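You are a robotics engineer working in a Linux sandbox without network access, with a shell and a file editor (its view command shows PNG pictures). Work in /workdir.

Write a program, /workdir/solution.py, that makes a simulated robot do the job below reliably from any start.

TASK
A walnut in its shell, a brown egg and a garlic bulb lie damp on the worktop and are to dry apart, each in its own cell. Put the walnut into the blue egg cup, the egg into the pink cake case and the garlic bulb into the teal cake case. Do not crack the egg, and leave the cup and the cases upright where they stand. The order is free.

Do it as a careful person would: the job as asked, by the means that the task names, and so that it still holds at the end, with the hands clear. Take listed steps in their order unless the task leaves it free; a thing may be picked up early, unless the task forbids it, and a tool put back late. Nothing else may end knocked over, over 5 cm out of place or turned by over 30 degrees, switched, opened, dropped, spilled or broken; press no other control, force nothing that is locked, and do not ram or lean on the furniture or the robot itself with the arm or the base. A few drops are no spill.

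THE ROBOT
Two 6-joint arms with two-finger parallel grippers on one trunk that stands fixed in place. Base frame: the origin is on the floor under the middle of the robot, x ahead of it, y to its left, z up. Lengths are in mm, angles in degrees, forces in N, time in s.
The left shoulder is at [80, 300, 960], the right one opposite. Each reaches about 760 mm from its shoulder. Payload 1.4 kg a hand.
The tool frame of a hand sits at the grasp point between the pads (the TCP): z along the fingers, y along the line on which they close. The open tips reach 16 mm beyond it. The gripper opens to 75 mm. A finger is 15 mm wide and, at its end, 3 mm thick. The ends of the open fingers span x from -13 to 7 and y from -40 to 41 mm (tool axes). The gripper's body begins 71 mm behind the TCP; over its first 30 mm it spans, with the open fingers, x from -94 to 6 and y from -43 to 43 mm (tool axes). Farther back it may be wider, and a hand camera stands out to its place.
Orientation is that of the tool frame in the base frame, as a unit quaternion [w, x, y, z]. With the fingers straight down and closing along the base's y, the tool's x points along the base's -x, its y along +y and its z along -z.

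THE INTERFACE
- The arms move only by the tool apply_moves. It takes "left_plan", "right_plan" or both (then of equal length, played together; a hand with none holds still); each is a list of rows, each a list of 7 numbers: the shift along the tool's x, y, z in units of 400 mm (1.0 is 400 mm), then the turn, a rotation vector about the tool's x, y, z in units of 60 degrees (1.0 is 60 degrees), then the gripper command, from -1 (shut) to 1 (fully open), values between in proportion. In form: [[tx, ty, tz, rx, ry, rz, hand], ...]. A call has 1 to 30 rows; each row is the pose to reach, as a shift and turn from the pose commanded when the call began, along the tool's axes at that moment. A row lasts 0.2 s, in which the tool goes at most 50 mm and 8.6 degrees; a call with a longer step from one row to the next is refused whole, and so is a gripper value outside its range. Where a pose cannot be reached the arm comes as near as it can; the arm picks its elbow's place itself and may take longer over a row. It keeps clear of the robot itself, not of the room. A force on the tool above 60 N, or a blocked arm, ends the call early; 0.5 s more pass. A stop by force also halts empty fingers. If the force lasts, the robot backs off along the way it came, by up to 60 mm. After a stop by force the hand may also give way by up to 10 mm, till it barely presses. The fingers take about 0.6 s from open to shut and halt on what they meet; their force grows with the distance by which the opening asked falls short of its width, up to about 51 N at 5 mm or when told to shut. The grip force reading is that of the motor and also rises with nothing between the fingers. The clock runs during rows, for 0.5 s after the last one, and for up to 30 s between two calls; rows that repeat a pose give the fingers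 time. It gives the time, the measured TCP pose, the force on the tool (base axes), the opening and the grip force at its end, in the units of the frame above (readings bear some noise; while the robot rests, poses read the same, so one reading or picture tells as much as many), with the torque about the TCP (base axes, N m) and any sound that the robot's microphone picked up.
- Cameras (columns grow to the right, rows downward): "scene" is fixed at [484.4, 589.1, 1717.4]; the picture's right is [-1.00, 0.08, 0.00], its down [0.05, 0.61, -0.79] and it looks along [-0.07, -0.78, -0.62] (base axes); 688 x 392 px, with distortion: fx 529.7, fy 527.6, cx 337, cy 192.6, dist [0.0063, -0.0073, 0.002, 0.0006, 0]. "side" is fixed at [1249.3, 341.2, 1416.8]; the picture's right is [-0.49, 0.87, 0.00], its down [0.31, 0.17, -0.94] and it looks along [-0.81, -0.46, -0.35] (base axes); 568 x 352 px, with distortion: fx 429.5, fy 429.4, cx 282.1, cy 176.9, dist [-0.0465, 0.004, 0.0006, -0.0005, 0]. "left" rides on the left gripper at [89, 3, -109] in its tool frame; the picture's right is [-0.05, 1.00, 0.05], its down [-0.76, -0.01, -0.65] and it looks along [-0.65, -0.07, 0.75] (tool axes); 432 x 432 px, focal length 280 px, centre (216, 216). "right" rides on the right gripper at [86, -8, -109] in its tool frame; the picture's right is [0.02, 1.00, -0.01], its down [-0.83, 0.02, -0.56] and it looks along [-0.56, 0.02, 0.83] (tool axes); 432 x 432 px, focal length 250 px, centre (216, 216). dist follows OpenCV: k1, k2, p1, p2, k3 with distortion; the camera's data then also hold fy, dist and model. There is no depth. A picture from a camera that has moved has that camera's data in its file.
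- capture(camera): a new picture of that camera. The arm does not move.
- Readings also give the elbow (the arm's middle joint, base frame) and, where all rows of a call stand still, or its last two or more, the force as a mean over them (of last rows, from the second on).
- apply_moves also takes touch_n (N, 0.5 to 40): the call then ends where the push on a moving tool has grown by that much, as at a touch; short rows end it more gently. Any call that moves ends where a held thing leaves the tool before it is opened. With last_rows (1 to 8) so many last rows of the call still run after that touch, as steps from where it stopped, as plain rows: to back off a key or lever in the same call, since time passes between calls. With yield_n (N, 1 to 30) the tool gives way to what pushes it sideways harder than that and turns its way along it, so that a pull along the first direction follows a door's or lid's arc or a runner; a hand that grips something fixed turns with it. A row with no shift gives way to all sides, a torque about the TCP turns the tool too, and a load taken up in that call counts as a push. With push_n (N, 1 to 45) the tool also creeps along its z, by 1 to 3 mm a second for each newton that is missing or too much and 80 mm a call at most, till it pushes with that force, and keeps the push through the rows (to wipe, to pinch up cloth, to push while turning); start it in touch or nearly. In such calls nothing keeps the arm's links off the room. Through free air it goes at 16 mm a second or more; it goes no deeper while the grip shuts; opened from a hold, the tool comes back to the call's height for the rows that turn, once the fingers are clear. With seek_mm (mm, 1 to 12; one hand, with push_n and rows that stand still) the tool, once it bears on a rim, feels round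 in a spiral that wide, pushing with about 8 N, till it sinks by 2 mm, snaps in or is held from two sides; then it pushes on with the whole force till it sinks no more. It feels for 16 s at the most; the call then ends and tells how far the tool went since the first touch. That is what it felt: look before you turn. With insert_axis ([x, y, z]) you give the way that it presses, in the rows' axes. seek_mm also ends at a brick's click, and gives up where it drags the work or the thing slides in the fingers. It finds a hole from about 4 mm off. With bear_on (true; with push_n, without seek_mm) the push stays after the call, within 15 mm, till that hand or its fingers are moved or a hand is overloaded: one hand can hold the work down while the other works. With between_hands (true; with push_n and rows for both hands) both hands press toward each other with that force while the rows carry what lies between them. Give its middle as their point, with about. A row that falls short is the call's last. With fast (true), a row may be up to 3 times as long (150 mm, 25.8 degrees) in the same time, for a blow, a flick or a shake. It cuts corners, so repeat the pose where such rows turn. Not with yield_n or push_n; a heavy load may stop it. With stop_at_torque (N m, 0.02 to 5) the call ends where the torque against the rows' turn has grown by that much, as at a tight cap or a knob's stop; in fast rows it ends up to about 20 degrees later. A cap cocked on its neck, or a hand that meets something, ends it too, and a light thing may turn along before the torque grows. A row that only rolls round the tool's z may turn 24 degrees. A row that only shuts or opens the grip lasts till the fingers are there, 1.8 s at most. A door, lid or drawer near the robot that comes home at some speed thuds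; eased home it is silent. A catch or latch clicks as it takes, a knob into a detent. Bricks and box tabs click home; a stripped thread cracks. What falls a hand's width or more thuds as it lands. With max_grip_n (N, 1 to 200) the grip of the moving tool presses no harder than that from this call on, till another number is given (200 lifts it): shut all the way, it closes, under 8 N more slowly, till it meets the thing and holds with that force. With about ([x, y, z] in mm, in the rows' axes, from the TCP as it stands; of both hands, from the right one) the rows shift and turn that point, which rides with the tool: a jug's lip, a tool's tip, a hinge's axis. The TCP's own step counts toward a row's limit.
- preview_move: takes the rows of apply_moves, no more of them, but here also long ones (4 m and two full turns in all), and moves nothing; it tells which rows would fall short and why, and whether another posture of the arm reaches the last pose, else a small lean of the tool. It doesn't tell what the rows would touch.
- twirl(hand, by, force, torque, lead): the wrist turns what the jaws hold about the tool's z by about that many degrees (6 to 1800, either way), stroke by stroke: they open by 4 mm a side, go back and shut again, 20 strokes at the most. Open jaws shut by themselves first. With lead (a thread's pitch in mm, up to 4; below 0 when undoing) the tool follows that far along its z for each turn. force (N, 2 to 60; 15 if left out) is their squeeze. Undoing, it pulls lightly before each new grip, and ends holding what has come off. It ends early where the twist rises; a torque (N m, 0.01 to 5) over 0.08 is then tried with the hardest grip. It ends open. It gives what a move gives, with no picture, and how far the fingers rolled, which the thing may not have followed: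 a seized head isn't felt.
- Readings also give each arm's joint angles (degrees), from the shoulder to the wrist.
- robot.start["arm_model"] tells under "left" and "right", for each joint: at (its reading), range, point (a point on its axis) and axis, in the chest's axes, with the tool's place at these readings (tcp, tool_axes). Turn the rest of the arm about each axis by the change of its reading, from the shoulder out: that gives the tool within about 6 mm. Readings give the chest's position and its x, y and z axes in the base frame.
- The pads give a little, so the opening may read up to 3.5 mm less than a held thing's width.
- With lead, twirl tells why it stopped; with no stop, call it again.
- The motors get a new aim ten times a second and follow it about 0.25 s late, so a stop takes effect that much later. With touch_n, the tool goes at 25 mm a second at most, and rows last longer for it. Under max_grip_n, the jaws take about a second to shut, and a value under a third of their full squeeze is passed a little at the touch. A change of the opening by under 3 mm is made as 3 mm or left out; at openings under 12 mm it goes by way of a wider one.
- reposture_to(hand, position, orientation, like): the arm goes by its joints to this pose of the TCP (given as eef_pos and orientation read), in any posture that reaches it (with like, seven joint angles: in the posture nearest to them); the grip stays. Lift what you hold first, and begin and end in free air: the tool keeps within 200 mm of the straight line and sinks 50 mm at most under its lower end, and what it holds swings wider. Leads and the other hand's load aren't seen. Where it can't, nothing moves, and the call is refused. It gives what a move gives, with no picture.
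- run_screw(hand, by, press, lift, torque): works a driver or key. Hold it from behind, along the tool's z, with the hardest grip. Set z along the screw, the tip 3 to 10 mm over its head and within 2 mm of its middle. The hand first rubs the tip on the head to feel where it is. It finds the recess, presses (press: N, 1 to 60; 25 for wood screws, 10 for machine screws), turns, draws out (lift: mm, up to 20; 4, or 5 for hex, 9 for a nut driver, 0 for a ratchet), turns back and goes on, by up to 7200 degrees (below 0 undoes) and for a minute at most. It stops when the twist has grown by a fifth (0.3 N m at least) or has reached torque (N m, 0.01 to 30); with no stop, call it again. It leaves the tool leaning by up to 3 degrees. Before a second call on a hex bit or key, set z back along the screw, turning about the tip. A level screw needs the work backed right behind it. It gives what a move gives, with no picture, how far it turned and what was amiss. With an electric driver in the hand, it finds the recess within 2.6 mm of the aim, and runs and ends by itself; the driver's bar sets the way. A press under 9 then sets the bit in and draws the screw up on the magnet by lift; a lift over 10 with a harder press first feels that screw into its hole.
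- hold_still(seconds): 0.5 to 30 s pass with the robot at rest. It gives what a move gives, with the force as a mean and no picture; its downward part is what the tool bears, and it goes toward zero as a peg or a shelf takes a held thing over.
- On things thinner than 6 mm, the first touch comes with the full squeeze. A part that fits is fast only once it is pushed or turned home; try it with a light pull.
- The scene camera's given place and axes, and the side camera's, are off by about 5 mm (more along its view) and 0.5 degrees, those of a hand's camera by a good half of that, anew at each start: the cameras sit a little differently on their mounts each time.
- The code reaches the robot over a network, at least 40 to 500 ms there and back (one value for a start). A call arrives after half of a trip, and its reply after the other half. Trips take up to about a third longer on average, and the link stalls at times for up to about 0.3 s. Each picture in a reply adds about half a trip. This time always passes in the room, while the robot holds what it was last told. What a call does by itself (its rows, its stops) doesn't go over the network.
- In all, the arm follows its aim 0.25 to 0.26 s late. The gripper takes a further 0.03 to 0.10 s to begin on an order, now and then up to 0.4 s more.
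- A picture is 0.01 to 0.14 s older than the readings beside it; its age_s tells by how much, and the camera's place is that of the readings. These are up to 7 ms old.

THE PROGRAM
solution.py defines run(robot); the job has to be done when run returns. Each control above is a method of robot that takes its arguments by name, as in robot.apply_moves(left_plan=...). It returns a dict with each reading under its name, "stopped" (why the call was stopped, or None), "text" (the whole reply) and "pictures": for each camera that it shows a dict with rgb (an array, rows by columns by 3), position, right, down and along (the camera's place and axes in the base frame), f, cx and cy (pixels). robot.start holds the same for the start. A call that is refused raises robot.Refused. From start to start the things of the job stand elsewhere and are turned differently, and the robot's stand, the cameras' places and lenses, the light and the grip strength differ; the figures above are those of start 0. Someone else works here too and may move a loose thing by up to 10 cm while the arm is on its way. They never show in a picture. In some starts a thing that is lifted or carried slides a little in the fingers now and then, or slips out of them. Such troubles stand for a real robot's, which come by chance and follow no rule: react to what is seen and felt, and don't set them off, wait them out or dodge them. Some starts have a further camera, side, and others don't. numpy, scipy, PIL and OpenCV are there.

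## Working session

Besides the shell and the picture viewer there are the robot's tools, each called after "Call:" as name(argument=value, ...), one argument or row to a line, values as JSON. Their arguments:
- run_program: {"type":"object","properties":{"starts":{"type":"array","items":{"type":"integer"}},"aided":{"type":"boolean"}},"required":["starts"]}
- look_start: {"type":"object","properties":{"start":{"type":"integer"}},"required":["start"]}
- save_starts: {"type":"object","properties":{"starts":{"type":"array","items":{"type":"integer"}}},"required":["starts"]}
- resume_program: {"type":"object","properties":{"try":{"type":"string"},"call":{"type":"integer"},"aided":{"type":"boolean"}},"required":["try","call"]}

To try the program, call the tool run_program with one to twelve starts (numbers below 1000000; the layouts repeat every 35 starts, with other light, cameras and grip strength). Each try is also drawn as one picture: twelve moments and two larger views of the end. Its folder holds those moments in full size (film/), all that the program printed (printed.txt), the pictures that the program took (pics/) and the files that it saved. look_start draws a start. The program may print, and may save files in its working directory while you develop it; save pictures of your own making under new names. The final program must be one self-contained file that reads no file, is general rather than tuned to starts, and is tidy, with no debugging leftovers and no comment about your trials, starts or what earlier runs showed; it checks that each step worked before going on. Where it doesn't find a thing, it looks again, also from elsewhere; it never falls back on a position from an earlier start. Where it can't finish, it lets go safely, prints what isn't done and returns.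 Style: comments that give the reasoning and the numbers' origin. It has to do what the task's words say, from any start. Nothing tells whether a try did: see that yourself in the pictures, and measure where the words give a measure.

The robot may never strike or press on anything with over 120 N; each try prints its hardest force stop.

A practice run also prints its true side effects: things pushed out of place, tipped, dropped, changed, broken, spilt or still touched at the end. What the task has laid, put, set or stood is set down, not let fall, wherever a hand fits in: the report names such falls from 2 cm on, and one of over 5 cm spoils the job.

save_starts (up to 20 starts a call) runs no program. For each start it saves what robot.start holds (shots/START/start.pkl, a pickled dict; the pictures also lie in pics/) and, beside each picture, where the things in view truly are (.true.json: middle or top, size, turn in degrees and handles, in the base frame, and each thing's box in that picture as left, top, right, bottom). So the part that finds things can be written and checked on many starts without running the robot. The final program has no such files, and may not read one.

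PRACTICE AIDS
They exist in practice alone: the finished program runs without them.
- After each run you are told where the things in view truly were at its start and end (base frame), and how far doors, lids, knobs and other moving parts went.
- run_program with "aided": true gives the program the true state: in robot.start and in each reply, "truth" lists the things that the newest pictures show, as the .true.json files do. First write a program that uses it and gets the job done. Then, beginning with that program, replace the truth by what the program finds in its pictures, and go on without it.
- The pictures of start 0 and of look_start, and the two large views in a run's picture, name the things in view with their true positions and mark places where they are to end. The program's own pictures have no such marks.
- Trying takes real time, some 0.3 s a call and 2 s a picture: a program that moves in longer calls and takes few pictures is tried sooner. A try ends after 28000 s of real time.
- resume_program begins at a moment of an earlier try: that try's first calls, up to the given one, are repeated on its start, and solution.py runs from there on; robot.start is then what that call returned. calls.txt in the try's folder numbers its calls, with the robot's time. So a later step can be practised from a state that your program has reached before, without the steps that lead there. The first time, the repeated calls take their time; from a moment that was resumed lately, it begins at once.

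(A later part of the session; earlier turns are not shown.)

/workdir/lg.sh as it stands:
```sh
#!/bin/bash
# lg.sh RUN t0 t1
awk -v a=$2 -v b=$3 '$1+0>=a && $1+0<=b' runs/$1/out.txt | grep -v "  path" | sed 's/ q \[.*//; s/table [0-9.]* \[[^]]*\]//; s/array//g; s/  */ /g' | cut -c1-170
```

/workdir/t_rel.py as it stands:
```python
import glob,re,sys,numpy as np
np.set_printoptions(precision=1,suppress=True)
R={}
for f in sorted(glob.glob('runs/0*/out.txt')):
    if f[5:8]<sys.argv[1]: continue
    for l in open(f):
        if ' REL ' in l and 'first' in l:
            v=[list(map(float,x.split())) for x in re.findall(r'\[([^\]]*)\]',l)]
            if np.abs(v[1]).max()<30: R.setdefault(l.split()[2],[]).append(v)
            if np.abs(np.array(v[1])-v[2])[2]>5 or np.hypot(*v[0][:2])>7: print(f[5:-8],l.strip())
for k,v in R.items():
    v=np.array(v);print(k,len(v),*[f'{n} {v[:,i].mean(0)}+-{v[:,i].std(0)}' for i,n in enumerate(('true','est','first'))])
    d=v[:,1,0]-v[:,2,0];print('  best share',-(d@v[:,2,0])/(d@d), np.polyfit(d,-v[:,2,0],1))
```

Call:
run_program(
  starts=[156,66,38,39,40,41,42,43,44,45,46,47],
  aided=true,
)

```text
start 156: the program ran to its end; ended at 227 s after 167 calls; force stops 0; side effects: none; picture: runs/032_start156/film.png
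truly, at the start (base frame, mm): walnut middle [796.0, -49.0, 915.0], turned 3.0 degrees; egg cup middle [736.0, 15.0, 924.0], turned 175.0 degrees; egg middle [716.0, -125.0, 921.0], turned -41.0 degrees; silicone cake case middle [538.0, -129.0, 916.0], turned -150.0 degrees; garlic middle [586.0, -316.0, 920.0], turned -136.0 degrees; silicone cake case middle [789.0, -308.0, 916.0], turned 178.0 degrees; dishwasher start button middle [424.0, -383.0, 763.0], slid to -0.0 (shut 0.0, open 2.0); dishwasher program dial middle [411.0, -133.0, 769.0], turned to 0.0 degrees (shut 0.0, open 240.0); checked tea towel middle [450.0, 237.0, 591.0], its own corners [[451.0, 334.0, 345.0], [459.0, 141.0, 337.0], [459.0, 133.0, 521.0], [456.0, 331.0, 519.0]], 4% lying open; right sink cupboard door middle [519.0, 350.0, 492.0], turned to 0.0 degrees (shut 0.0, open 80.0); dishwasher door middle [459.0, -217.0, 459.0], turned to -0.0 degrees (shut 0.0, open 88.0)
truly, at the end (base frame, mm): walnut middle [805.0, -44.0, 915.0], turned 1.0 degrees; egg cup middle [736.0, 15.0, 924.0], turned 175.0 degrees; egg middle [540.0, -128.0, 929.0], turned 18.0 degrees; silicone cake case middle [537.0, -129.0, 916.0], turned -154.0 degrees; garlic middle [787.0, -304.0, 922.0], turned -119.0 degrees; silicone cake case middle [790.0, -305.0, 916.0], turned 169.0 degrees; dishwasher start button middle [424.0, -383.0, 763.0], slid to -0.0 (shut 0.0, open 2.0); dishwasher program dial middle [411.0, -133.0, 769.0], turned to 0.0 degrees (shut 0.0, open 240.0); dishwasher power button middle [418.0, -33.0, 763.0], slid to -0.0 (shut 0.0, open 2.0)
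truly, parts that move: dishwasher start button slides from 0 (shut) to 2 (open) mm: -0 at the start, -0 to -0 on the way, -0 at the end; dishwasher program dial turns from 0 (shut) to 240 (open) degrees: 0 at the start, 0 to 0 on the way, 0 at the end; right sink cupboard door turns from 0 (shut) to 80 (open) degrees: 0 at the start, 0 to 0 on the way, 0 at the end; dishwasher door turns from 0 (shut) to 88 (open) degrees: -0 at the start, -0 to -0 on the way, -0 at the end; dishwasher power button slides from 0 (shut) to 2 (open) mm: -0 at the start, -0 to -0 on the way, -0 at the end
Setback: the walnut lies 6 mm beyond the pads' corners.
Setback: the walnut is beyond the right arm's reach.
Setback: the walnut is beyond the right arm's reach.
Setback: the walnut is beyond the right arm's reach.
Setback: the walnut is beyond the right arm's reach.
Setback: the walnut is beyond the right arm's reach.
Not done: the walnut is not in the blue cup.

start 66: the program ran to its end; ended at 225 s after 188 calls; force stops 0; side effects: none; picture: runs/032_start66/film.png
truly, at the start (base frame, mm): walnut middle [768.0, -69.0, 932.0], turned 34.0 degrees; egg cup middle [465.0, 86.0, 942.0], turned -171.0 degrees; egg middle [586.0, -250.0, 938.0], turned -122.0 degrees; silicone cake case middle [456.0, -205.0, 933.0], turned -63.0 degrees; garlic middle [485.0, -404.0, 937.0], turned -117.0 degrees; silicone cake case middle [601.0, -443.0, 933.0], turned 140.0 degrees; dishwasher start button middle [312.0, -405.0, 779.0], slid to -0.0 (shut 0.0, open 2.0); dishwasher program dial middle [317.0, -155.0, 785.0], turned to 0.0 degrees (shut 0.0, open 240.0); checked tea towel middle [382.0, 211.0, 607.0], its own corners [[389.0, 308.0, 361.0], [384.0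, 115.0, 354.0], [383.0, 106.0, 537.0], [394.0, 305.0, 536.0]], 4% lying open; right sink cupboard door middle [459.0, 319.0, 509.0], turned to 0.0 degrees (shut 0.0, open 80.0); dishwasher door middle [358.0, -243.0, 475.0], turned to -0.0 degrees (shut 0.0, open 88.0)
truly, at the end (base frame, mm): walnut middle [466.0, 86.0, 955.0], turned -13.0 degrees; egg cup middle [465.0, 86.0, 942.0], turned -171.0 degrees; egg middle [456.0, -202.0, 949.0], turned -153.0 degrees; silicone cake case middle [456.0, -202.0, 933.0], turned -62.0 degrees; garlic middle [600.0, -443.0, 939.0], turned -137.0 degrees; silicone cake case middle [603.0, -445.0, 933.0], turned 141.0 degrees; dishwasher start button middle [312.0, -405.0, 779.0], slid to -0.0 (shut 0.0, open 2.0); dishwasher program dial middle [317.0, -155.0, 785.0], turned to 0.0 degrees (shut 0.0, open 240.0); dishwasher power button middle [331.0, -56.0, 779.0], slid to -0.0 (shut 0.0, open 2.0); checked tea towel middle [382.0, 211.0, 607.0], its own corners [[389.0, 308.0, 361.0], [384.0, 115.0, 354.0], [383.0, 106.0, 537.0], [394.0, 305.0, 536.0]], 4% lying open
truly, parts that move: dishwasher start button slides from 0 (shut) to 2 (open) mm: -0 at the start, -0 to -0 on the way, -0 at the end; dishwasher program dial turns from 0 (shut) to 240 (open) degrees: 0 at the start, 0 to 0 on the way, 0 at the end; right sink cupboard door turns from 0 (shut) to 80 (open) degrees: 0 at the start, 0 to 0 on the way, 0 at the end; dishwasher door turns from 0 (shut) to 88 (open) degrees: -0 at the start, -0 to -0 on the way, -0 at the end; dishwasher power button slides from 0 (shut) to 2 (open) mm: -0 at the start, -0 to -0 on the way, -0 at the end
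Setback: the right arm stopped: stopped in row 1 (right hand): the held thing left the tool; the commanded pose is now the measured one.

start 38: the program ran to its end; ended at 194 s after 155 calls; force stops 0; side effects: none; picture: runs/032_start38/film.png
truly, at the start (base frame, mm): walnut middle [663.0, -84.0, 933.0], turned 22.0 degrees; egg cup middle [571.0, 69.0, 942.0], turned -84.0 degrees; egg middle [738.0, -74.0, 940.0], turned 165.0 degrees; silicone cake case middle [589.0, -139.0, 935.0], turned -88.0 degrees; garlic middle [570.0, -283.0, 939.0], turned 102.0 degrees; silicone cake case middle [764.0, -196.0, 935.0], turned 178.0 degrees; dishwasher start button middle [358.0, -377.0, 780.0], slid to -0.0 (shut 0.0, open 2.0); dishwasher program dial middle [357.0, -127.0, 786.0], turned to 0.0 degrees (shut 0.0, open 240.0); checked tea towel middle [413.0, 241.0, 609.0], its own corners [[418.0, 337.0, 363.0], [417.0, 145.0, 355.0], [417.0, 136.0, 539.0], [423.0, 334.0, 537.0]], 4% lying open; right sink cupboard door middle [487.0, 350.0, 510.0], turned to 0.0 degrees (shut 0.0, open 80.0); dishwasher door middle [401.0, -213.0, 477.0], turned to -0.0 degrees (shut 0.0, open 88.0)
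truly, at the end (base frame, mm): walnut middle [572.0, 70.0, 954.0], turned 21.0 degrees; egg cup middle [571.0, 69.0, 942.0], turned -84.0 degrees; egg middle [589.0, -139.0, 953.0], turned -164.0 degrees; silicone cake case middle [589.0, -139.0, 935.0], turned -87.0 degrees; garlic middle [776.0, -210.0, 941.0], turned 109.0 degrees; silicone cake case middle [772.0, -211.0, 935.0], turned 172.0 degrees; dishwasher start button middle [358.0, -377.0, 780.0], slid to -0.0 (shut 0.0, open 2.0); dishwasher program dial middle [357.0, -127.0, 786.0], turned to 0.0 degrees (shut 0.0, open 240.0); dishwasher power button middle [369.0, -27.0, 780.0], slid to -0.0 (shut 0.0, open 2.0)
truly, parts that move: dishwasher start button slides from 0 (shut) to 2 (open) mm: -0 at the start, -0 to -0 on the way, -0 at the end; dishwasher program dial turns from 0 (shut) to 240 (open) degrees: 0 at the start, 0 to 0 on the way, 0 at the end; right sink cupboard door turns from 0 (shut) to 80 (open) degrees: 0 at the start, 0 to 0 on the way, 0 at the end; dishwasher door turns from 0 (shut) to 88 (open) degrees: -0 at the start, -0 to -0 on the way, -0 at the end; dishwasher power button slides from 0 (shut) to 2 (open) mm: -0 at the start, -0 to -0 on the way, -0 at the end

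start 39: the program ran to its end; ended at 173 s after 146 calls; force stops 0; side effects: none; picture: runs/032_start39/film.png
truly, at the start (base frame, mm): walnut middle [707.0, 113.0, 933.0], turned 135.0 degrees; egg cup middle [536.0, 103.0, 943.0], turned -88.0 degrees; egg middle [621.0, -58.0, 940.0], turned -8.0 degrees; silicone cake case middle [538.0, -90.0, 934.0], turned 7.0 degrees; garlic middle [604.0, -220.0, 939.0], turned 94.0 degrees; silicone cake case middle [748.0, -182.0, 934.0], turned -153.0 degrees; dishwasher start button middle [373.0, -342.0, 780.0], slid to -0.0 (shut 0.0, open 2.0); dishwasher program dial middle [351.0, -93.0, 786.0], turned to 0.0 degrees (shut 0.0, open 240.0); checked tea towel middle [376.0, 279.0, 608.0], its own corners [[373.0, 375.0, 362.0], [388.0, 183.0, 355.0], [389.0, 174.0, 538.0], [378.0, 372.0, 537.0]], 4% lying open; right sink cupboard door middle [441.0, 393.0, 510.0], turned to 0.0 degrees (shut 0.0, open 80.0); kettle base middle [327.0, -728.0, 930.0], turned -99.0 degrees; dishwasher door middle [402.0, -175.0, 476.0], turned to -0.0 degrees (shut 0.0, open 88.0)
truly, at the end (base frame, mm): walnut middle [536.0, 104.0, 955.0], turned 111.0 degrees; egg cup middle [536.0, 103.0, 943.0], turned -88.0 degrees; egg middle [536.0, -90.0, 947.0], turned -3.0 degrees; silicone cake case middle [533.0, -89.0, 934.0], turned -1.0 degrees; garlic middle [739.0, -187.0, 942.0], turned 79.0 degrees; silicone cake case middle [737.0, -190.0, 934.0], turned -156.0 degrees; dishwasher start button middle [373.0, -342.0, 780.0], slid to -0.0 (shut 0.0, open 2.0); dishwasher program dial middle [351.0, -93.0, 786.0], turned to 0.0 degrees (shut 0.0, open 240.0); dishwasher power button middle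 [355.0, 7.0, 780.0], slid to -0.0 (shut 0.0, open 2.0); checked tea towel middle [376.0, 279.0, 608.0], its own corners [[373.0, 375.0, 362.0], [388.0, 183.0, 355.0], [389.0, 174.0, 538.0], [378.0, 372.0, 537.0]], 4% lying open; kettle lid middle [327.0, -732.0, 1134.0], turned to -0.0 degrees (shut 0.0, open 82.0); kettle base middle [327.0, -728.0, 930.0], turned -99.0 degrees
truly, parts that move: dishwasher start button slides from 0 (shut) to 2 (open) mm: -0 at the start, -0 to -0 on the way, -0 at the end; dishwasher program dial turns from 0 (shut) to 240 (open) degrees: 0 at the start, 0 to 0 on the way, 0 at the end; right sink cupboard door turns from 0 (shut) to 80 (open) degrees: 0 at the start, 0 to 0 on the way, 0 at the end; dishwasher door turns from 0 (shut) to 88 (open) degrees: -0 at the start, -0 to -0 on the way, -0 at the end; kettle lid turns from 0 (shut) to 82 (open) degrees: -0 at the start, -0 to -0 on the way, -0 at the end; dishwasher power button slides from 0 (shut) to 2 (open) mm: -0 at the start, -0 to -0 on the way, -0 at the end
Setback: the right arm stopped: stopped in row 7 (right hand): the held thing left the tool; the commanded pose is now the measured one.
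Setback: the garlic is not seen in the teal case.

start 40: the program ran to its end; ended at 145 s after 107 calls; force stops 0; side effects: none; picture: runs/032_start40/film.png
truly, at the start (base frame, mm): walnut middle [611.0, -19.0, 923.0], turned 134.0 degrees; egg cup middle [444.0, 55.0, 932.0], turned 24.0 degrees; egg middle [702.0, -180.0, 930.0], turned 10.0 degrees; silicone cake case middle [475.0, -105.0, 925.0], turned 153.0 degrees; garlic middle [512.0, -378.0, 929.0], turned -10.0 degrees; silicone cake case middle [663.0, -341.0, 925.0], turned -161.0 degrees; dishwasher start button middle [258.0, -349.0, 771.0], slid to -0.0 (shut 0.0, open 2.0); kettle lid middle [172.0, -731.0, 1124.0], turned to -0.0 degrees (shut 0.0, open 82.0); kettle base middle [172.0, -728.0, 921.0], turned -105.0 degrees; kettle middle [164.0, -758.0, 1024.0], turned -105.0 degrees; kettle switch middle [65.0, -757.0, 948.0], turned to 0.0 degrees (shut 0.0, open 14.0); checked tea towel middle [324.0, 268.0, 599.0], its own corners [[331.0, 365.0, 353.0], [326.0, 172.0, 346.0], [326.0, 163.0, 529.0], [336.0, 362.0, 527.0]], 4% lying open; dishwasher program dial middle [261.0, -98.0, 777.0], turned to 0.0 degrees (shut 0.0, open 240.0)
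truly, at the end (base frame, mm): walnut middle [443.0, 54.0, 944.0], turned 175.0 degrees; egg cup middle [444.0, 55.0, 932.0], turned 24.0 degrees; egg middle [475.0, -105.0, 941.0], turned 22.0 degrees; silicone cake case middle [475.0, -106.0, 925.0], turned 151.0 degrees; garlic middle [665.0, -345.0, 932.0], turned -6.0 degrees; silicone cake case middle [663.0, -341.0, 925.0], turned -162.0 degrees; dishwasher start button middle [258.0, -349.0, 771.0], slid to -0.0 (shut 0.0, open 2.0); kettle lid middle [172.0, -731.0, 1124.0], turned to -0.0 degrees (shut 0.0, open 82.0); kettle base middle [172.0, -728.0, 921.0], turned -105.0 degrees; kettle middle [164.0, -758.0, 1024.0], turned -105.0 degrees; kettle switch middle [65.0, -757.0, 948.0], turned to 0.0 degrees (shut 0.0, open 14.0); dishwasher program dial middle [261.0, -98.0, 777.0], turned to 0.0 degrees (shut 0.0, open 240.0); checked tea towel middle [324.0, 268.0, 599.0], its own corners [[331.0, 365.0, 353.0], [326.0, 172.0, 346.0], [326.0, 163.0, 529.0], [336.0, 362.0, 527.0]], 4% lying open
truly, parts that move: dishwasher start button slides from 0 (shut) to 2 (open) mm: -0 at the start, -0 to -0 on the way, -0 at the end; kettle lid turns from 0 (shut) to 82 (open) degrees: -0 at the start, -0 to -0 on the way, -0 at the end; kettle switch turns from 0 (shut) to 14 (open) degrees: 0 at the start, 0 to 0 on the way, 0 at the end; dishwasher program dial turns from 0 (shut) to 240 (open) degrees: 0 at the start, 0 to 0 on the way, 0 at the end

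start 41: the program ran to its end; ended at 120 s after 106 calls; force stops 0; side effects: none; picture: runs/032_start41/film.png
truly, at the start (base frame, mm): walnut middle [714.0, -90.0, 919.0], turned -178.0 degrees; egg cup middle [556.0, -50.0, 928.0], turned -149.0 degrees; egg middle [676.0, -218.0, 925.0], turned -60.0 degrees; silicone cake case middle [530.0, -205.0, 920.0], turned -163.0 degrees; garlic middle [489.0, -382.0, 924.0], turned -24.0 degrees; silicone cake case middle [617.0, -525.0, 920.0], turned 74.0 degrees; dishwasher program dial middle [347.0, -218.0, 772.0], turned to 0.0 degrees (shut 0.0, open 240.0); dishwasher start button middle [328.0, -468.0, 766.0], slid to -0.0 (shut 0.0, open 2.0); dishwasher power button middle [367.0, -120.0, 766.0], slid to -0.0 (shut 0.0, open 2.0); checked tea towel middle [434.0, 144.0, 594.0], its own corners [[447.0, 239.0, 348.0], [430.0, 47.0, 341.0], [429.0, 39.0, 524.0], [452.0, 236.0, 522.0]], 4% lying open; right sink cupboard door middle [517.0, 246.0, 495.0], turned to 0.0 degrees (shut 0.0, open 80.0); dishwasher door middle [384.0, -308.0, 462.0], turned to -0.0 degrees (shut 0.0, open 88.0)
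truly, at the end (base frame, mm): walnut middle [555.0, -51.0, 941.0], turned 178.0 degrees; egg cup middle [556.0, -50.0, 928.0], turned -149.0 degrees; egg middle [517.0, -206.0, 933.0], turned -21.0 degrees; silicone cake case middle [515.0, -205.0, 920.0], turned -155.0 degrees; garlic middle [617.0, -530.0, 926.0], turned -34.0 degrees; silicone cake case middle [618.0, -527.0, 920.0], turned 75.0 degrees; dishwasher program dial middle [347.0, -218.0, 772.0], turned to 0.0 degrees (shut 0.0, open 240.0); dishwasher start button middle [328.0, -468.0, 766.0], slid to -0.0 (shut 0.0, open 2.0); dishwasher power button middle [367.0, -120.0, 766.0], slid to -0.0 (shut 0.0, open 2.0)
truly, parts that move: dishwasher program dial turns from 0 (shut) to 240 (open) degrees: 0 at the start, 0 to 0 on the way, 0 at the end; dishwasher start button slides from 0 (shut) to 2 (open) mm: -0 at the start, -0 to -0 on the way, -0 at the end; dishwasher power button slides from 0 (shut) to 2 (open) mm: -0 at the start, -0 to -0 on the way, -0 at the end; right sink cupboard door turns from 0 (shut) to 80 (open) degrees: 0 at the start, 0 to 0 on the way, 0 at the end; dishwasher door turns from 0 (shut) to 88 (open) degrees: -0 at the start, -0 to -0 on the way, -0 at the end

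start 42: the program ran to its end; ended at 204 s after 138 calls; force stops 0; side effects: none; picture: runs/032_start42/film.png
truly, at the start (base frame, mm): walnut middle [581.0, 111.0, 930.0], turned -12.0 degrees; egg cup middle [438.0, 58.0, 940.0], turned 141.0 degrees; egg middle [620.0, -90.0, 936.0], turned -67.0 degrees; silicone cake case middle [494.0, -131.0, 930.0], turned 68.0 degrees; garlic middle [571.0, -300.0, 935.0], turned 69.0 degrees; silicone cake case middle [704.0, -180.0, 930.0], turned -133.0 degrees; dishwasher start button middle [321.0, -342.0, 777.0], slid to -0.0 (shut 0.0, open 2.0); dishwasher program dial middle [299.0, -92.0, 783.0], turned to 0.0 degrees (shut 0.0, open 240.0); checked tea towel middle [325.0, 279.0, 605.0], its own corners [[322.0, 375.0, 359.0], [337.0, 183.0, 352.0], [337.0, 175.0, 535.0], [327.0, 373.0, 533.0]], 4% lying open; right sink cupboard door middle [390.0, 394.0, 506.0], turned to 0.0 degrees (shut 0.0, open 80.0); kettle base middle [274.0, -728.0, 927.0], turned -99.0 degrees; dishwasher door middle [350.0, -175.0, 473.0], turned to -0.0 degrees (shut 0.0, open 88.0)
truly, at the end (base frame, mm): walnut middle [439.0, 58.0, 952.0], turned -21.0 degrees; egg cup middle [438.0, 58.0, 940.0], turned 141.0 degrees; egg middle [494.0, -132.0, 948.0], turned 0.0 degrees; silicone cake case middle [495.0, -132.0, 930.0], turned 69.0 degrees; garlic middle [707.0, -178.0, 939.0], turned 80.0 degrees; silicone cake case middle [706.0, -178.0, 930.0], turned -131.0 degrees; dishwasher start button middle [321.0, -342.0, 777.0], slid to -0.0 (shut 0.0, open 2.0); dishwasher program dial middle [299.0, -92.0, 783.0], turned to 0.0 degrees (shut 0.0, open 240.0); checked tea towel middle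 [325.0, 279.0, 605.0], its own corners [[322.0, 375.0, 359.0], [337.0, 183.0, 352.0], [337.0, 175.0, 535.0], [327.0, 373.0, 533.0]], 4% lying open; kettle lid middle [274.0, -731.0, 1130.0], turned to -0.0 degrees (shut 0.0, open 82.0); kettle base middle [274.0, -728.0, 927.0], turned -99.0 degrees
truly, parts that move: dishwasher start button slides from 0 (shut) to 2 (open) mm: -0 at the start, -0 to -0 on the way, -0 at the end; dishwasher program dial turns from 0 (shut) to 240 (open) degrees: 0 at the start, 0 to 0 on the way, 0 at the end; right sink cupboard door turns from 0 (shut) to 80 (open) degrees: 0 at the start, 0 to 0 on the way, 0 at the end; dishwasher door turns from 0 (shut) to 88 (open) degrees: -0 at the start, -0 to -0 on the way, -0 at the end; kettle lid turns from 0 (shut) to 82 (open) degrees: -0 at the start, -0 to -0 on the way, -0 at the end

start 43: the program ran to its end; ended at 120 s after 112 calls; force stops 0; side effects: none; picture: runs/032_start43/film.png
truly, at the start (base frame, mm): walnut middle [510.0, 111.0, 928.0], turned 127.0 degrees; egg cup middle [519.0, 12.0, 937.0], turned -159.0 degrees; egg middle [496.0, -171.0, 934.0], turned 172.0 degrees; silicone cake case middle [490.0, -86.0, 928.0], turned 33.0 degrees; garlic middle [485.0, -283.0, 933.0], turned -82.0 degrees; silicone cake case middle [687.0, -374.0, 928.0], turned -52.0 degrees; dishwasher start button middle [330.0, -367.0, 774.0], slid to -0.0 (shut 0.0, open 2.0); dishwasher program dial middle [311.0, -117.0, 780.0], turned to 0.0 degrees (shut 0.0, open 240.0); checked tea towel middle [304.0, 230.0, 603.0], its own corners [[275.0, 323.0, 357.0], [343.0, 143.0, 349.0], [343.0, 132.0, 533.0], [282.0, 321.0, 531.0]], 4% lying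 open; right sink cupboard door middle [336.0, 357.0, 504.0], turned to 15.7 degrees (shut 0.0, open 80.0); dishwasher door middle [361.0, -200.0, 471.0], turned to -0.0 degrees (shut 0.0, open 88.0)
truly, at the end (base frame, mm): walnut middle [518.0, 12.0, 950.0], turned 135.0 degrees; egg cup middle [519.0, 12.0, 937.0], turned -159.0 degrees; egg middle [486.0, -89.0, 941.0], turned -141.0 degrees; silicone cake case middle [489.0, -88.0, 928.0], turned 34.0 degrees; garlic middle [686.0, -374.0, 935.0], turned -85.0 degrees; silicone cake case middle [688.0, -372.0, 928.0], turned -53.0 degrees; dishwasher start button middle [330.0, -367.0, 774.0], slid to -0.0 (shut 0.0, open 2.0); dishwasher program dial middle [311.0, -117.0, 780.0], turned to 0.0 degrees (shut 0.0, open 240.0); checked tea towel middle [304.0, 230.0, 603.0], its own corners [[275.0, 323.0, 357.0], [343.0, 143.0, 349.0], [343.0, 132.0, 533.0], [282.0, 321.0, 531.0]], 4% lying open
truly, parts that move: dishwasher start button slides from 0 (shut) to 2 (open) mm: -0 at the start, -0 to -0 on the way, -0 at the end; dishwasher program dial turns from 0 (shut) to 240 (open) degrees: 0 at the start, 0 to 0 on the way, 0 at the end; right sink cupboard door turns from 0 (shut) to 80 (open) degrees: 15.7 at the start, 15.7 to 15.7 on the way, 15.7 at the end; dishwasher door turns from 0 (shut) to 88 (open) degrees: -0 at the start, -0 to -0 on the way, -0 at the end

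start 44: the program ran to its end; ended at 137 s after 120 calls; force stops 0; side effects: none; picture: runs/032_start44/film.png
truly, at the start (base frame, mm): walnut middle [449.0, 108.0, 921.0], turned -80.0 degrees; egg cup middle [543.0, 191.0, 930.0], turned 21.0 degrees; egg middle [665.0, -51.0, 928.0], turned -119.0 degrees; silicone cake case middle [453.0, -44.0, 922.0], turned -51.0 degrees; garlic middle [549.0, -262.0, 927.0], turned 160.0 degrees; silicone cake case middle [751.0, -183.0, 922.0], turned 141.0 degrees; dishwasher start button middle [308.0, -307.0, 768.0], slid to -0.0 (shut 0.0, open 2.0); kettle base middle [285.0, -695.0, 918.0], turned -96.0 degrees; kettle middle [282.0, -727.0, 1021.0], turned -96.0 degrees
truly, at the end (base frame, mm): walnut middle [542.0, 189.0, 944.0], turned -16.0 degrees; egg cup middle [543.0, 191.0, 930.0], turned 21.0 degrees; egg middle [452.0, -48.0, 935.0], turned -138.0 degrees; silicone cake case middle [454.0, -46.0, 922.0], turned -48.0 degrees; garlic middle [753.0, -178.0, 929.0], turned 167.0 degrees; silicone cake case middle [753.0, -181.0, 922.0], turned 143.0 degrees; dishwasher start button middle [308.0, -307.0, 768.0], slid to -0.0 (shut 0.0, open 2.0); dishwasher program dial middle [271.0, -60.0, 774.0], turned to 0.0 degrees (shut 0.0, open 240.0); kettle lid middle [285.0, -699.0, 1122.0], turned to -0.0 degrees (shut 0.0, open 82.0); kettle base middle [285.0, -695.0, 918.0], turned -96.0 degrees; kettle middle [282.0, -727.0, 1021.0], turned -96.0 degrees
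truly, parts that move: dishwasher start button slides from 0 (shut) to 2 (open) mm: -0 at the start, -0 to -0 on the way, -0 at the end; kettle lid turns from 0 (shut) to 82 (open) degrees: -0 at the start, -0 to -0 on the way, -0 at the end; dishwasher program dial turns from 0 (shut) to 240 (open) degrees: 0 at the start, 0 to 0 on the way, 0 at the end
Setback: the walnut moved as the hand came down.

start 45: the program ran to its end; ended at 195 s after 152 calls; force stops 0; side effects: none; picture: runs/032_start45/film.png
truly, at the start (base frame, mm): walnut middle [572.0, 11.0, 920.0], turned -145.0 degrees; egg cup middle [572.0, -88.0, 930.0], turned -37.0 degrees; egg middle [789.0, -188.0, 926.0], turned 29.0 degrees; silicone cake case middle [569.0, -175.0, 921.0], turned 169.0 degrees; garlic middle [524.0, -325.0, 926.0], turned 121.0 degrees; silicone cake case middle [814.0, -367.0, 921.0], turned -123.0 degrees; dishwasher start button middle [386.0, -417.0, 768.0], slid to -0.0 (shut 0.0, open 2.0); dishwasher program dial middle [387.0, -167.0, 774.0], turned to 0.0 degrees (shut 0.0, open 240.0); dishwasher power button middle [400.0, -67.0, 768.0], slid to -0.0 (shut 0.0, open 2.0); checked tea towel middle [447.0, 201.0, 596.0], its own corners [[453.0, 297.0, 350.0], [450.0, 104.0, 342.0], [450.0, 96.0, 526.0], [458.0, 294.0, 524.0]], 4% lying open; right sink cupboard door middle [522.0, 309.0, 497.0], turned to 0.0 degrees (shut 0.0, open 80.0); dishwasher door middle [430.0, -254.0, 464.0], turned to -0.0 degrees (shut 0.0, open 88.0)
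truly, at the end (base frame, mm): walnut middle [572.0, -88.0, 943.0], turned -155.0 degrees; egg cup middle [572.0, -88.0, 930.0], turned -37.0 degrees; egg middle [570.0, -178.0, 935.0], turned 12.0 degrees; silicone cake case middle [566.0, -176.0, 921.0], turned 166.0 degrees; garlic middle [816.0, -362.0, 929.0], turned 153.0 degrees; silicone cake case middle [816.0, -365.0, 921.0], turned -128.0 degrees; dishwasher program dial middle [387.0, -167.0, 774.0], turned to 0.0 degrees (shut 0.0, open 240.0); dishwasher start button middle [386.0, -417.0, 768.0], slid to -0.0 (shut 0.0, open 2.0); dishwasher power button middle [400.0, -67.0, 768.0], slid to -0.0 (shut 0.0, open 2.0)
truly, parts that move: dishwasher start button slides from 0 (shut) to 2 (open) mm: -0 at the start, -0 to -0 on the way, -0 at the end; dishwasher program dial turns from 0 (shut) to 240 (open) degrees: 0 at the start, 0 to 0 on the way, 0 at the end; dishwasher power button slides from 0 (shut) to 2 (open) mm: -0 at the start, -0 to -0 on the way, -0 at the end; right sink cupboard door turns from 0 (shut) to 80 (open) degrees: 0 at the start, 0 to 0 on the way, 0 at the end; dishwasher door turns from 0 (shut) to 88 (open) degrees: -0 at the start, -0 to -0 on the way, -0 at the end

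start 46: the program ran to its end; ended at 166 s after 128 calls; force stops 0; side effects: none; picture: runs/032_start46/film.png
truly, at the start (base frame, mm): walnut middle [622.0, 46.0, 919.0], turned -164.0 degrees; egg cup middle [457.0, -32.0, 929.0], turned 49.0 degrees; egg middle [594.0, -138.0, 925.0], turned -107.0 degrees; silicone cake case middle [518.0, -229.0, 920.0], turned 130.0 degrees; garlic middle [426.0, -315.0, 925.0], turned -66.0 degrees; silicone cake case middle [560.0, -348.0, 920.0], turned 59.0 degrees; dishwasher start button middle [308.0, -396.0, 766.0], slid to -0.0 (shut 0.0, open 2.0); dishwasher program dial middle [328.0, -147.0, 772.0], turned to 0.0 degrees (shut 0.0, open 240.0); dishwasher power button middle [349.0, -48.0, 766.0], slid to -0.0 (shut 0.0, open 2.0); checked tea towel middle [417.0, 215.0, 595.0], its own corners [[430.0, 311.0, 348.0], [412.0, 119.0, 341.0], [411.0, 110.0, 524.0], [435.0, 307.0, 523.0]], 4% lying open; right sink cupboard door middle [500.0, 317.0, 496.0], turned to 0.0 degrees (shut 0.0, open 80.0); dishwasher door middle [364.0, -236.0, 462.0], turned to -0.0 degrees (shut 0.0, open 88.0)
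truly, at the end (base frame, mm): walnut middle [456.0, -32.0, 941.0], turned 162.0 degrees; egg cup middle [456.0, -32.0, 929.0], turned 49.0 degrees; egg middle [516.0, -228.0, 933.0], turned -9.0 degrees; silicone cake case middle [513.0, -227.0, 920.0], turned 124.0 degrees; garlic middle [561.0, -351.0, 927.0], turned -57.0 degrees; silicone cake case middle [561.0, -349.0, 920.0], turned 60.0 degrees; dishwasher start button middle [308.0, -396.0, 766.0], slid to -0.0 (shut 0.0, open 2.0); dishwasher program dial middle [328.0, -147.0, 772.0], turned to 0.0 degrees (shut 0.0, open 240.0); dishwasher power button middle [349.0, -48.0, 766.0], slid to -0.0 (shut 0.0, open 2.0)
truly, parts that move: dishwasher start button slides from 0 (shut) to 2 (open) mm: -0 at the start, -0 to -0 on the way, -0 at the end; dishwasher program dial turns from 0 (shut) to 240 (open) degrees: 0 at the start, 0 to 0 on the way, 0 at the end; dishwasher power button slides from 0 (shut) to 2 (open) mm: -0 at the start, -0 to -0 on the way, -0 at the end; right sink cupboard door turns from 0 (shut) to 80 (open) degrees: 0 at the start, 0 to 0 on the way, 0 at the end; dishwasher door turns from 0 (shut) to 88 (open) degrees: -0 at the start, -0 to -0 on the way, -0 at the end
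Setback: the right arm stopped: stopped in row 1 (right hand): the held thing left the tool; the commanded pose is now the measured one.

start 47: the program ran to its end; ended at 147 s after 110 calls; force stops 0; side effects: none; picture: runs/032_start47/film.png
truly, at the start (base frame, mm): walnut middle [540.0, -26.0, 914.0], turned -51.0 degrees; egg cup middle [564.0, -215.0, 924.0], turned -28.0 degrees; egg middle [648.0, -190.0, 921.0], turned -28.0 degrees; silicone cake case middle [482.0, -251.0, 916.0], turned 88.0 degrees; garlic middle [587.0, -438.0, 920.0], turned -86.0 degrees; silicone cake case middle [587.0, -573.0, 916.0], turned -62.0 degrees; dishwasher program dial middle [262.0, -235.0, 768.0], turned to 0.0 degrees (shut 0.0, open 240.0); dishwasher power button middle [279.0, -136.0, 762.0], slid to -0.0 (shut 0.0, open 2.0); checked tea towel middle [338.0, 129.0, 590.0], its own corners [[348.0, 225.0, 344.0], [337.0, 33.0, 337.0], [336.0, 24.0, 520.0], [353.0, 222.0, 518.0]], 4% lying open; right sink cupboard door middle [418.0, 234.0, 491.0], turned to 0.0 degrees (shut 0.0, open 80.0); dishwasher door middle [301.0, -324.0, 458.0], turned to -0.0 degrees (shut 0.0, open 88.0)
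truly, at the end (base frame, mm): walnut middle [565.0, -215.0, 936.0], turned -53.0 degrees; egg cup middle [565.0, -214.0, 924.0], turned -27.0 degrees; egg middle [478.0, -250.0, 931.0], turned -12.0 degrees; silicone cake case middle [477.0, -250.0, 916.0], turned 94.0 degrees; garlic middle [586.0, -571.0, 924.0], turned -91.0 degrees; silicone cake case middle [587.0, -572.0, 916.0], turned -65.0 degrees; dishwasher program dial middle [262.0, -235.0, 768.0], turned to 0.0 degrees (shut 0.0, open 240.0); dishwasher power button middle [279.0, -136.0, 762.0], slid to -0.0 (shut 0.0, open 2.0)
truly, parts that move: dishwasher program dial turns from 0 (shut) to 240 (open) degrees: 0 at the start, 0 to 0 on the way, 0 at the end; dishwasher power button slides from 0 (shut) to 2 (open) mm: -0 at the start, -0 to -0 on the way, -0 at the end; right sink cupboard door turns from 0 (shut) to 80 (open) degrees: 0 at the start, 0 to 0 on the way, 0 at the end; dishwasher door turns from 0 (shut) to 88 (open) degrees: -0 at the start, -0 to -0 on the way, -0 at the end
```

```bash
cd /workdir && grep -n "REL\|PRINT\|PLAN" runs/032_start38/out.txt | cut -c1-200; echo; grep -n "REL\|PRINT\|PLAN rel" runs/032_start41/out.txt | cut -c1-200; echo; grep -n "REL\|PRINT\|PLAN rel" runs/032_start39/out.txt | cut -c1-200; python t_rel.py 032 | tail -50
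```

```text
5:7 PLAN look pink case right r 553 [ -0.2  28.1  58.1  12.3   0.  124. ] slope 24 w 75.0 strain [0.] gaps [94.5 82.3] q [11.2 35.8 46.8 69.4 -2.8 52.8] 0.0s
7:10 PLAN look egg right r 714 [   1.1   42.3 -104.8   15.     0.   120.3] slope 41 w 75.0 strain [0.] gaps [67.  40.8] q [  24.5   47.9   42.8   46.3    3.4 -101.3] 0.1s
9:16 PLAN grasp egg right r 713 [-2.7 59.4 40.7  2.3  0.   9.4  9.7] slope 34 w 42.8 strain [0.] gaps [ 0.1 10.3] q [16.1 68.2 26.9 25.   0.3 40.8] 0.8s
11:23 PLAN grasp egg right r 709 [-4.7 57.9 37.   1.5  0.   8.4 10.5] slope 31 w 42.4 strain [0.] gaps [ 0.  10.6] q [16.6 69.4 23.  28.3  2.3 38. ] 0.6s
31:54 PLAN rest pink case right r 570 [ -13.3   34.5    2.1 -165.9   41.9    0. ] slope 1 w 48.1 strain [-0.] gaps [11.9 45. ] q [29.3 47.7 48.4 49.   8.1 13.9] 0.1s
38:65 PLAN look teal case right r 704 [   0.9   40.8 -103.    15.     0.   120.5] slope 40 w 75.0 strain [0.] gaps [64.4 58.7] q [ 14.4  47.4  43.1  47.6   3.2 -99.5] 0.1s
40:69 PLAN look garlic right r 503 [ -0.1  28.1 -22.7  14.8   0.  119.9] slope 10 w 75.0 strain [0.] gaps [107.9  81.1] q [  4.8  28.1  55.4  67.    1.5 -20.1] 0.1s
42:73 PLAN grasp garlic right r 504 [ 0.  31.5 -0.  -1.   0.   6.  11. ] slope 0 w 42.8 strain [0.] gaps [ 7.8 86.4] q [ 1.5 32.  74.9 40.4 -0.5 -0. ] 0.8s
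44:76 PLAN grasp garlic right r 506 [ 0.  31.9  0.1 -1.   0.   6.  11. ] slope 0 w 43.0 strain [0.] gaps [ 7.9 86.3] q [ 1.4 32.4 74.2 40.9 -0.8  0.2] 0.7s
55:91 PLAN release teal case right r 709 [  2.7  64.6 -13.   50.    0.2] slope 12 w 51.9 strain [0.] gaps [2.6 2.6] q [  8.7  61.5  36.3  16.9  -3.  -13.4] 0.2s
60:94 PLAN release teal case right r 708 [  4.   64.3 -12.1  49.5   0.8] slope 11 w 51.9 strain [0.] gaps [2.6 2.5] q [  8.4  62.   35.2  17.8  -4.5 -13.2] 0.1s
65:96 PLAN release teal case right r 709 [  4.   64.2 -11.7  48.4   0.6] slope 10 w 51.9 strain [0.] gaps [2.5 2.6] q [  8.4  62.1  34.9  18.1  -4.5 -12.8] 0.1s
68:100 REL garlic true [-0.9  7.2 52. ] est-true [ 2.1 -6.5 -3.9] first-true [ 2.2 -6.1 -1.7]
74:105 PLAN look pink case right r 552 [  0.1  28.1 -58.8  12.9   0.  120.7] slope 24 w 75.0 strain [0.] gaps [91.6 78. ] q [ 22.8  36.2  46.   69.4   2.  -53.2] 0.1s
76:108 PLAN look egg right r 563 [ -0.2  28.  -62.6  -1.2   0.  116.1] slope 25 w 75.0 strain [0.] gaps [89.6 71.7] q [ 32.4  36.8  45.6  69.3   1.5 -57.9] 0.1s
78:110 PLAN grasp egg right r 562 [-2.8 31.3  1.9 -1.   0.   6.  11. ] slope 1 w 43.8 strain [0.] gaps [ 7.9 41.6] q [27.5 49.4 44.9 54.   0.6  4.7] 0.9s
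80:114 PLAN grasp egg right r 562 [-2.3 32.   1.8 -1.   0.   6.  11. ] slope 1 w 44.3 strain [0.] gaps [ 8.1 41.1] q [27.2 48.5 46.7 52.6  0.4  4.1] 0.7s
91:127 PLAN release pink case right r 554 [-1.9 32.4 -0.  45.2  0.1] slope 0 w 48.5 strain [0.] gaps [32.3  2.5] q [16.7 47.4 43.  57.2  0.1  1.9] 0.2s
96:129 PLAN release pink case right r 554 [ 0.7 33.8  0.  45.3  0.1] slope 0 w 48.5 strain [0.] gaps [32.3  2.5] q [16.3 45.1 47.7 53.4 -1.5 -0.5] 0.1s
101:132 PLAN release pink case right r 554 [ 2.  33.4  0.  45.6  0.1] slope 0 w 48.5 strain [0.] gaps [32.3  2.5] q [16.2 45.8 46.2 54.5 -2.3 -1.6] 0.2s
104:136 REL egg true [ 0.3  1.  46. ] est-true [-0.  -0.6  0.6] first-true [ 1.6 -0.6  0.6]
110:142 PLAN look blue cup right r 631 [  0.8  33.8 -90.2  11.    0.  118.8] slope 34 w 75.0 strain [0.] gaps [86.  78.7] q [ 41.6  41.2  43.1  62.    2.2 -85.1] 0.1s
112:146 PLAN look walnut right r 639 [  0.6  35.2 -84.1  14.7   0.  124.6] slope 35 w 75.0 strain [0.] gaps [79.8 30.4] q [ 26.1  42.2  42.8  60.    2.6 -78.7] 0.1s
114:148 PLAN grasp walnut right r 639 [-11.6  45.1 -23.8   0.3   0.    9.7  10.6] slope 17 w 28.5 strain [0.] gaps [0.2 9. ] q [ 23.3  60.9  30.9  44.1  10.  -12.4] 1.0s
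116:153 PLAN grasp walnut right r 640 [-11.3  44.8 -23.6   0.2   0.    9.5  10.9] slope 16 w 28.6 strain [0.] gaps [0. 9.] q [ 23.   61.4  29.9  44.8   9.9 -12.4] 0.9s
127:174 PLAN release blue cup right r 631 [ 0.5 49.1  0.  58.3  0.4] slope 0 w 33.9 strain [-0.] gaps [48.7  2.5] q [35.2 51.2 41.1 38.6 -1.5  0. ] 0.2s
132:176 PLAN release blue cup right r 631 [-1.4 49.4 -0.  57.2  0.1] slope 0 w 33.9 strain [0.] gaps [48.6  2.5] q [35.9 50.5 42.5 37.5  0.2  1.5] 0.2s
137:180 PLAN release blue cup right r 632 [-0.4 49.1  0.  56.6  0. ] slope 0 w 33.9 strain [0.] gaps [48.7  2.5] q [35.7 50.4 42.5 38.  -0.6  0.8] 0.2s
140:183 REL walnut true [ 0.8 -0.6 59. ] est-true [-0.   0.4 -1.7] first-true [-2.1  0.4  0. ]

22:35 PLAN release blue cup right r 552 [ 0.3 32.7 -0.1 58.7  0.3] slope 0 w 34.9 strain [0.] gaps [49.3  2.5] q [26.5 43.9 48.3 52.7 -2.3 -0.1] 0.1s
27:37 PLAN release blue cup right r 553 [ 1.5 32.5 -0.1 58.1  0.1] slope 0 w 34.9 strain [0.] gaps [49.3  2.5] q [26.4 43.8 48.5 52.9 -3.  -1.3] 0.1s
32:40 PLAN release blue cup right r 552 [-0.9 32.4 -0.2 58.2  0.1] slope 0 w 34.9 strain [0.] gaps [49.3  2.5] q [26.7 43.8 48.4 53.1 -1.6  1.1] 0.1s
35:43 REL walnut true [ 1.3  0.4 59. ] est-true [-1.3  0.4 -0.1] first-true [-3.7  0.3  0.5]
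58:69 PLAN release teal case right r 594 [ 0.1 38.4 -0.1 43.5  0.2] slope 0 w 47.7 strain [0.] gaps [31.   2.5] q [-23.5  50.3  43.9  44.   -2.4  -0.1] 0.1s
63:71 PLAN release teal case right r 594 [ 0.9 38.3 -0.1 44.   0.1] slope 0 w 47.7 strain [0.] gaps [31.   2.5] q [-23.6  50.6  43.4  44.4  -2.9  -0.8] 0.1s
68:74 PLAN release teal case right r 593 [ 1.1 38.  -0.  44.1  0.1] slope 0 w 47.7 strain [0.] gaps [31.1  2.5] q [-23.7  51.   42.6  45.3  -3.3  -1.1] 0.1s
71:76 REL garlic true [-0.9 -0.4 45. ] est-true [-0.6  0.9 -1.2] first-true [-0.7  0.9 -1.3]
94:106 PLAN release pink case right r 473 [ 5.  28.6 -0.  48.8  0.2] slope 0 w 50.1 strain [0.] gaps [31.8  2.5] q [10.5 25.9 80.2 42.5 -4.7 -4.7] 0.2s
99:109 PLAN release pink case right r 473 [ 4.7 28.2  0.  48.3  0. ] slope 0 w 50.1 strain [0.] gaps [31.8  2.5] q [10.5 26.2 79.6 43.1 -4.5 -4.4] 0.1s
104:111 PLAN release pink case right r 474 [-1.  28.5  0.1 48.4  0. ] slope 0 w 50.1 strain [0.] gaps [31.7  2.5] q [10.8 25.8 80.2 42.3 -1.6  1.2] 0.1s
107:113 REL egg true [ 4.1  0.2 48. ] est-true [-5.   0.9  0.2] first-true [-5.8  0.9 -0.2]

22:28 PLAN release blue cup left r 516 [ 0.5 28.1 -0.  61.3  0. ] slope 0 w 38.0 strain [0.] gaps [50.3  2.5] q [-22.7  39.6  51.6  60.5  -1.    0. ] 0.1s
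27:30 PLAN release blue cup left r 516 [ 1.1 28.   0.1 61.7  0.1] slope 0 w 38.0 strain [0.] gaps [50.3  2.5] q [-22.7  39.7  51.3  60.7  -1.4  -0.4] 0.1s
32:33 PLAN release blue cup left r 517 [ 0.3 28.2 -0.1 61.6  0.1] slope 0 w 38.0 strain [0.] gaps [50.1  2.5] q [-22.6  39.5  51.6  60.7  -1.    0.2] 0.1s
35:36 REL walnut true [-0.9 -0.4 61. ] est-true [ 0.6 -0.4  0.7] first-true [-2.1 -0.4  0.1]
58:69 PLAN release teal case right r 693 [ 0.2 59.8  0.  39.9  0.4] slope 0 w 49.1 strain [0.] gaps [6.3 2.5] q [10.2 56.7 42.3 17.2  0.6 -1.4] 0.2s
63:71 PLAN release teal case right r 693 [-1.2 59.5 -0.  39.9  0.4] slope 0 w 48.2 strain [0.] gaps [7.  2.5] q [10.5 57.1 41.3 18.1  2.2 -0.5] 0.1s
66:74 PRINT Setback: the right arm stopped: stopped in row 7 (right hand): the held thing left the tool; the commanded pose is now the measured one.
78:84 PRINT Setback: the garlic is not seen in the teal case.
100:113 PLAN release pink case right r 518 [-2.5 28.6 -0.1 42.7  0.1] slope 0 w 47.9 strain [0.] gaps [32.2  2.5] q [25.2 36.7 59.6 51.1  2.8  1.7] 0.2s
105:116 PLAN release pink case right r 519 [-0.6 28.3  0.  42.   0. ] slope 0 w 47.9 strain [0.] gaps [32.2  2.5] q [24.8 37.  58.9 52.   1.8 -0.1] 0.2s
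110:118 PLAN release pink case right r 520 [-1.9 28.2 -0.1 40.9  0.1] slope 0 w 47.9 strain [0.] gaps [32.1  2.5] q [25.2 37.7 57.4 53.   2.4  0.9] 0.2s
113:124 REL egg true [ 6.3 -0.6 40. ] est-true [-6.8  0.5 -0.8] first-true [-9.4  0.6  1.7]
136:157 PLAN release teal case right r 693 [ 1.6 59.3  0.  41.9  0.4] slope 0 w 49.7 strain [0.] gaps [7.9 2.5] q [ 9.9 56.7 41.3 18.9 -0.4 -2.3] 0.2s
141:158 PLAN release teal case right r 693 [-2.9 59.2 -0.1 41.4  0.3] slope 0 w 49.7 strain [0.] gaps [8.  2.5] q [11.  56.9 40.9 19.2  4.4  0.5] 0.2s
146:160 PLAN release teal case right r 693 [-1.3 59.3 -0.  41.3  0.3] slope 0 w 49.7 strain [0.] gaps [7.8 2.5] q [10.7 56.6 41.4 18.8  2.6 -0.5] 0.2s
149:164 REL garlic true [ 7.2  0.8 43. ] est-true [-6.7  1.  -1.6] first-true [-7.8  1.1 -0.3]
032_start156 137 REL garlic true [-2.1 12.  51. ] est-true [-2.1 -8.5  0.7] first-true [-3.4 -8.3  2. ]
032_start38 100 REL garlic true [-0.9  7.2 52. ] est-true [ 2.1 -6.5 -3.9] first-true [ 2.2 -6.1 -1.7]
032_start39 164 REL garlic true [ 7.2  0.8 43. ] est-true [-6.7  1.  -1.6] first-true [-7.8  1.1 -0.3]
032_start45 101 REL garlic true [-6.7  7.4 51. ] est-true [ 0.1 -0.8  0.4] first-true [-1.  -1.4  0.2]
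garlic 12 true [-0.5  2.  45.1]+-[3.3 4.5 3.9] est [-0.4 -1.3 -2. ]+-[2.7 3.  2.3] first [-0.9 -1.3 -0.7]+-[3.  2.9 1.7]
  best share 1.2801436634171366 [1.2 0.3]
egg 12 true [ 1.7 -0.4 45.6]+-[2.9 1.3 2.3] est [-2.   0.6 -0.3]+-[2.9 1.2 1.3] first [-2.3  0.6 -0.1]+-[4.4 1.3 0.9]
  best share 2.807202732070785 [2.6 1.5]
walnut 11 true [-0. -0. 62.]+-[2.1 1.4 3.1] est [-0.4 -0.  -0.4]+-[1.8 1.1 1.1] first [-1.2 -0.1 -0.7]+-[1.4 1.1 1.8]
  best share 0.5105147206088523 [0.3 0.9]
```

```bash
cd /workdir && ./lg.sh 032_start156 0 75
```

```text
0 VIEW 1 scene wbepgt {'pink case': ([ 534.7, -128.8]), 'teal case': ([ 785.4, -308.6]), 'blue cup': ([734.4, 13.5]), 'egg': ([ 712.6, -124.5]), 'walnut': ([793.3, -50.8]
0 VIEW 2 side wbepgt 
6 VIEW 3 scene wbepgt 
6 VIEW 4 side wbepgt 
6 PLAN look pink case right r 507 [ 0.3 28. -6.3 15. 0. 128.3] slope 3 w 75.0 strain [0.] gaps [115.1 92. ]
9 VIEW 5 right ...p.. 
9 PLAN look egg right r 679 [ -0.8 37.3 96.9 10.5 0. 125.5] slope 37 w 75.0 strain [0.] gaps [81.3 74.6]
13 VIEW 6 right w.e..t 
13 PLAN grasp egg right r 681 [ 1.5 53.4 -13.4 -0.8 0. 6.6 10.8] slope 11 w 52.5 strain [0.] gaps [ 3. 23.9]
18 VIEW 7 right wbe... 
18 PLAN grasp egg right r 681 [ 1.5 53.4 -13.8 -0.7 0. 6.5 11. ] slope 11 w 51.9 strain [0.] gaps [ 3. 23.8]
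20 settle err [-1.5 -1.9 3.7] Fz -2.3 
22 settle err [-2.2 0.1 -0.4] Fz -2.8 
22 VIEW 8 right .be... 
24 settle err [-0.5 -0.4 -3.2] Fz -1.7 
24 VIEW 9 right .be... 
26 settle err [-1.3 0.6 1. ] Fz -1.0 
28 fingers (0,) 51.0 15.4 tcp [ 711.7 -120.2 25.2] egg@716,-123,20/3
31 settle err [-3.8 -0.7 -0.5] Fz -2.5 egg@708,-125,31/3
31 load [ 2.6 -0. 6.5] 51.0
31 VIEW 10 right .b.... 
31 PLAN rest pink case right r 569 [ -9.9 32.2 7.6 -89.1 -74.8 0. ] slope 4 w 58.0 strain [0.] gaps [ 9.8 45.3]
31 carry [ 9 13 14 14 14 14 15 15 15 15 15 15 12] 0.0s
33 travel err [-1.1 3.6 -9.2] egg@614,-196,25/27
35 settle err [-1.2 -0.6 -0.6] Fz -1.3 egg@614,-200,26/27
36 fingers (58.0,) 58.0 0.1 tcp [ 617.2 -198.1 28.8] egg@615,-197,19/24
37 fingers (54.8,) 55.0 0.0 tcp [ 618.7 -198.5 30.4] 
40 settle err [ 2. 0. -0.4] Fz -3.5 
40 PLAN look blue cup right r 748 [ -1.1 45.4 113.7 7.2 0. 126.5] slope 41 w 75.0 strain [0.] gaps [70.7 52.9]
43 VIEW 11 right wb.... {'egg': ([ 618.4, -197.8])} 
43 PLAN look walnut right r 779 [ 1. 49. -114.7 11.1 0. 130.6] slope 43 w 75.0 strain [0.] gaps [56.1 53.9]
51 VIEW 12 right wb.... 
51 PLAN grasp walnut right r 778 [ 15.4 70.2 -89.9 8.7 0. 20. 11. ] slope 70 w 28.8 strain [0.] gaps [-1.3 12.4]
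54 VIEW 13 right wb.... 
54 PLAN grasp walnut right r 779 [ 15.4 70.5 -90. 9. 0. 20. 10.9] slope 71 w 28.8 strain [0.] gaps [-1.8 11.6]
56 settle err [-4.8 -0.9 1.6] Fz 1.2 
58 settle err [-0.5 -3.3 2.5] Fz 0.0 
58 VIEW 14 right wb.... 
60 settle err [-1.6 -0.5 0.6] Fz 1.9 
60 VIEW 15 right wb.... 
62 fingers (np.float64(35.817051400343246),) 36.1 0.0 tcp [742. -73.5 36.8] 
64 settle err [-2.1 -1.4 -0.1] Fz 0.2 
64 VIEW 16 right wb.... 
66 settle err [-0.3 -1.4 0.2] Fz 0.6 lnut@803,-45,14/0
69 settle err [-0.1 -1.6 3.6] Fz 2.6 lnut@805,-44,14/0
69 VIEW 17 right w..... 
69 PRINT Setback: the walnut lies 6 mm beyond the pads' corners.
73 settle err [ 0.7 2.4 -1. ] Fz -2.1 
```

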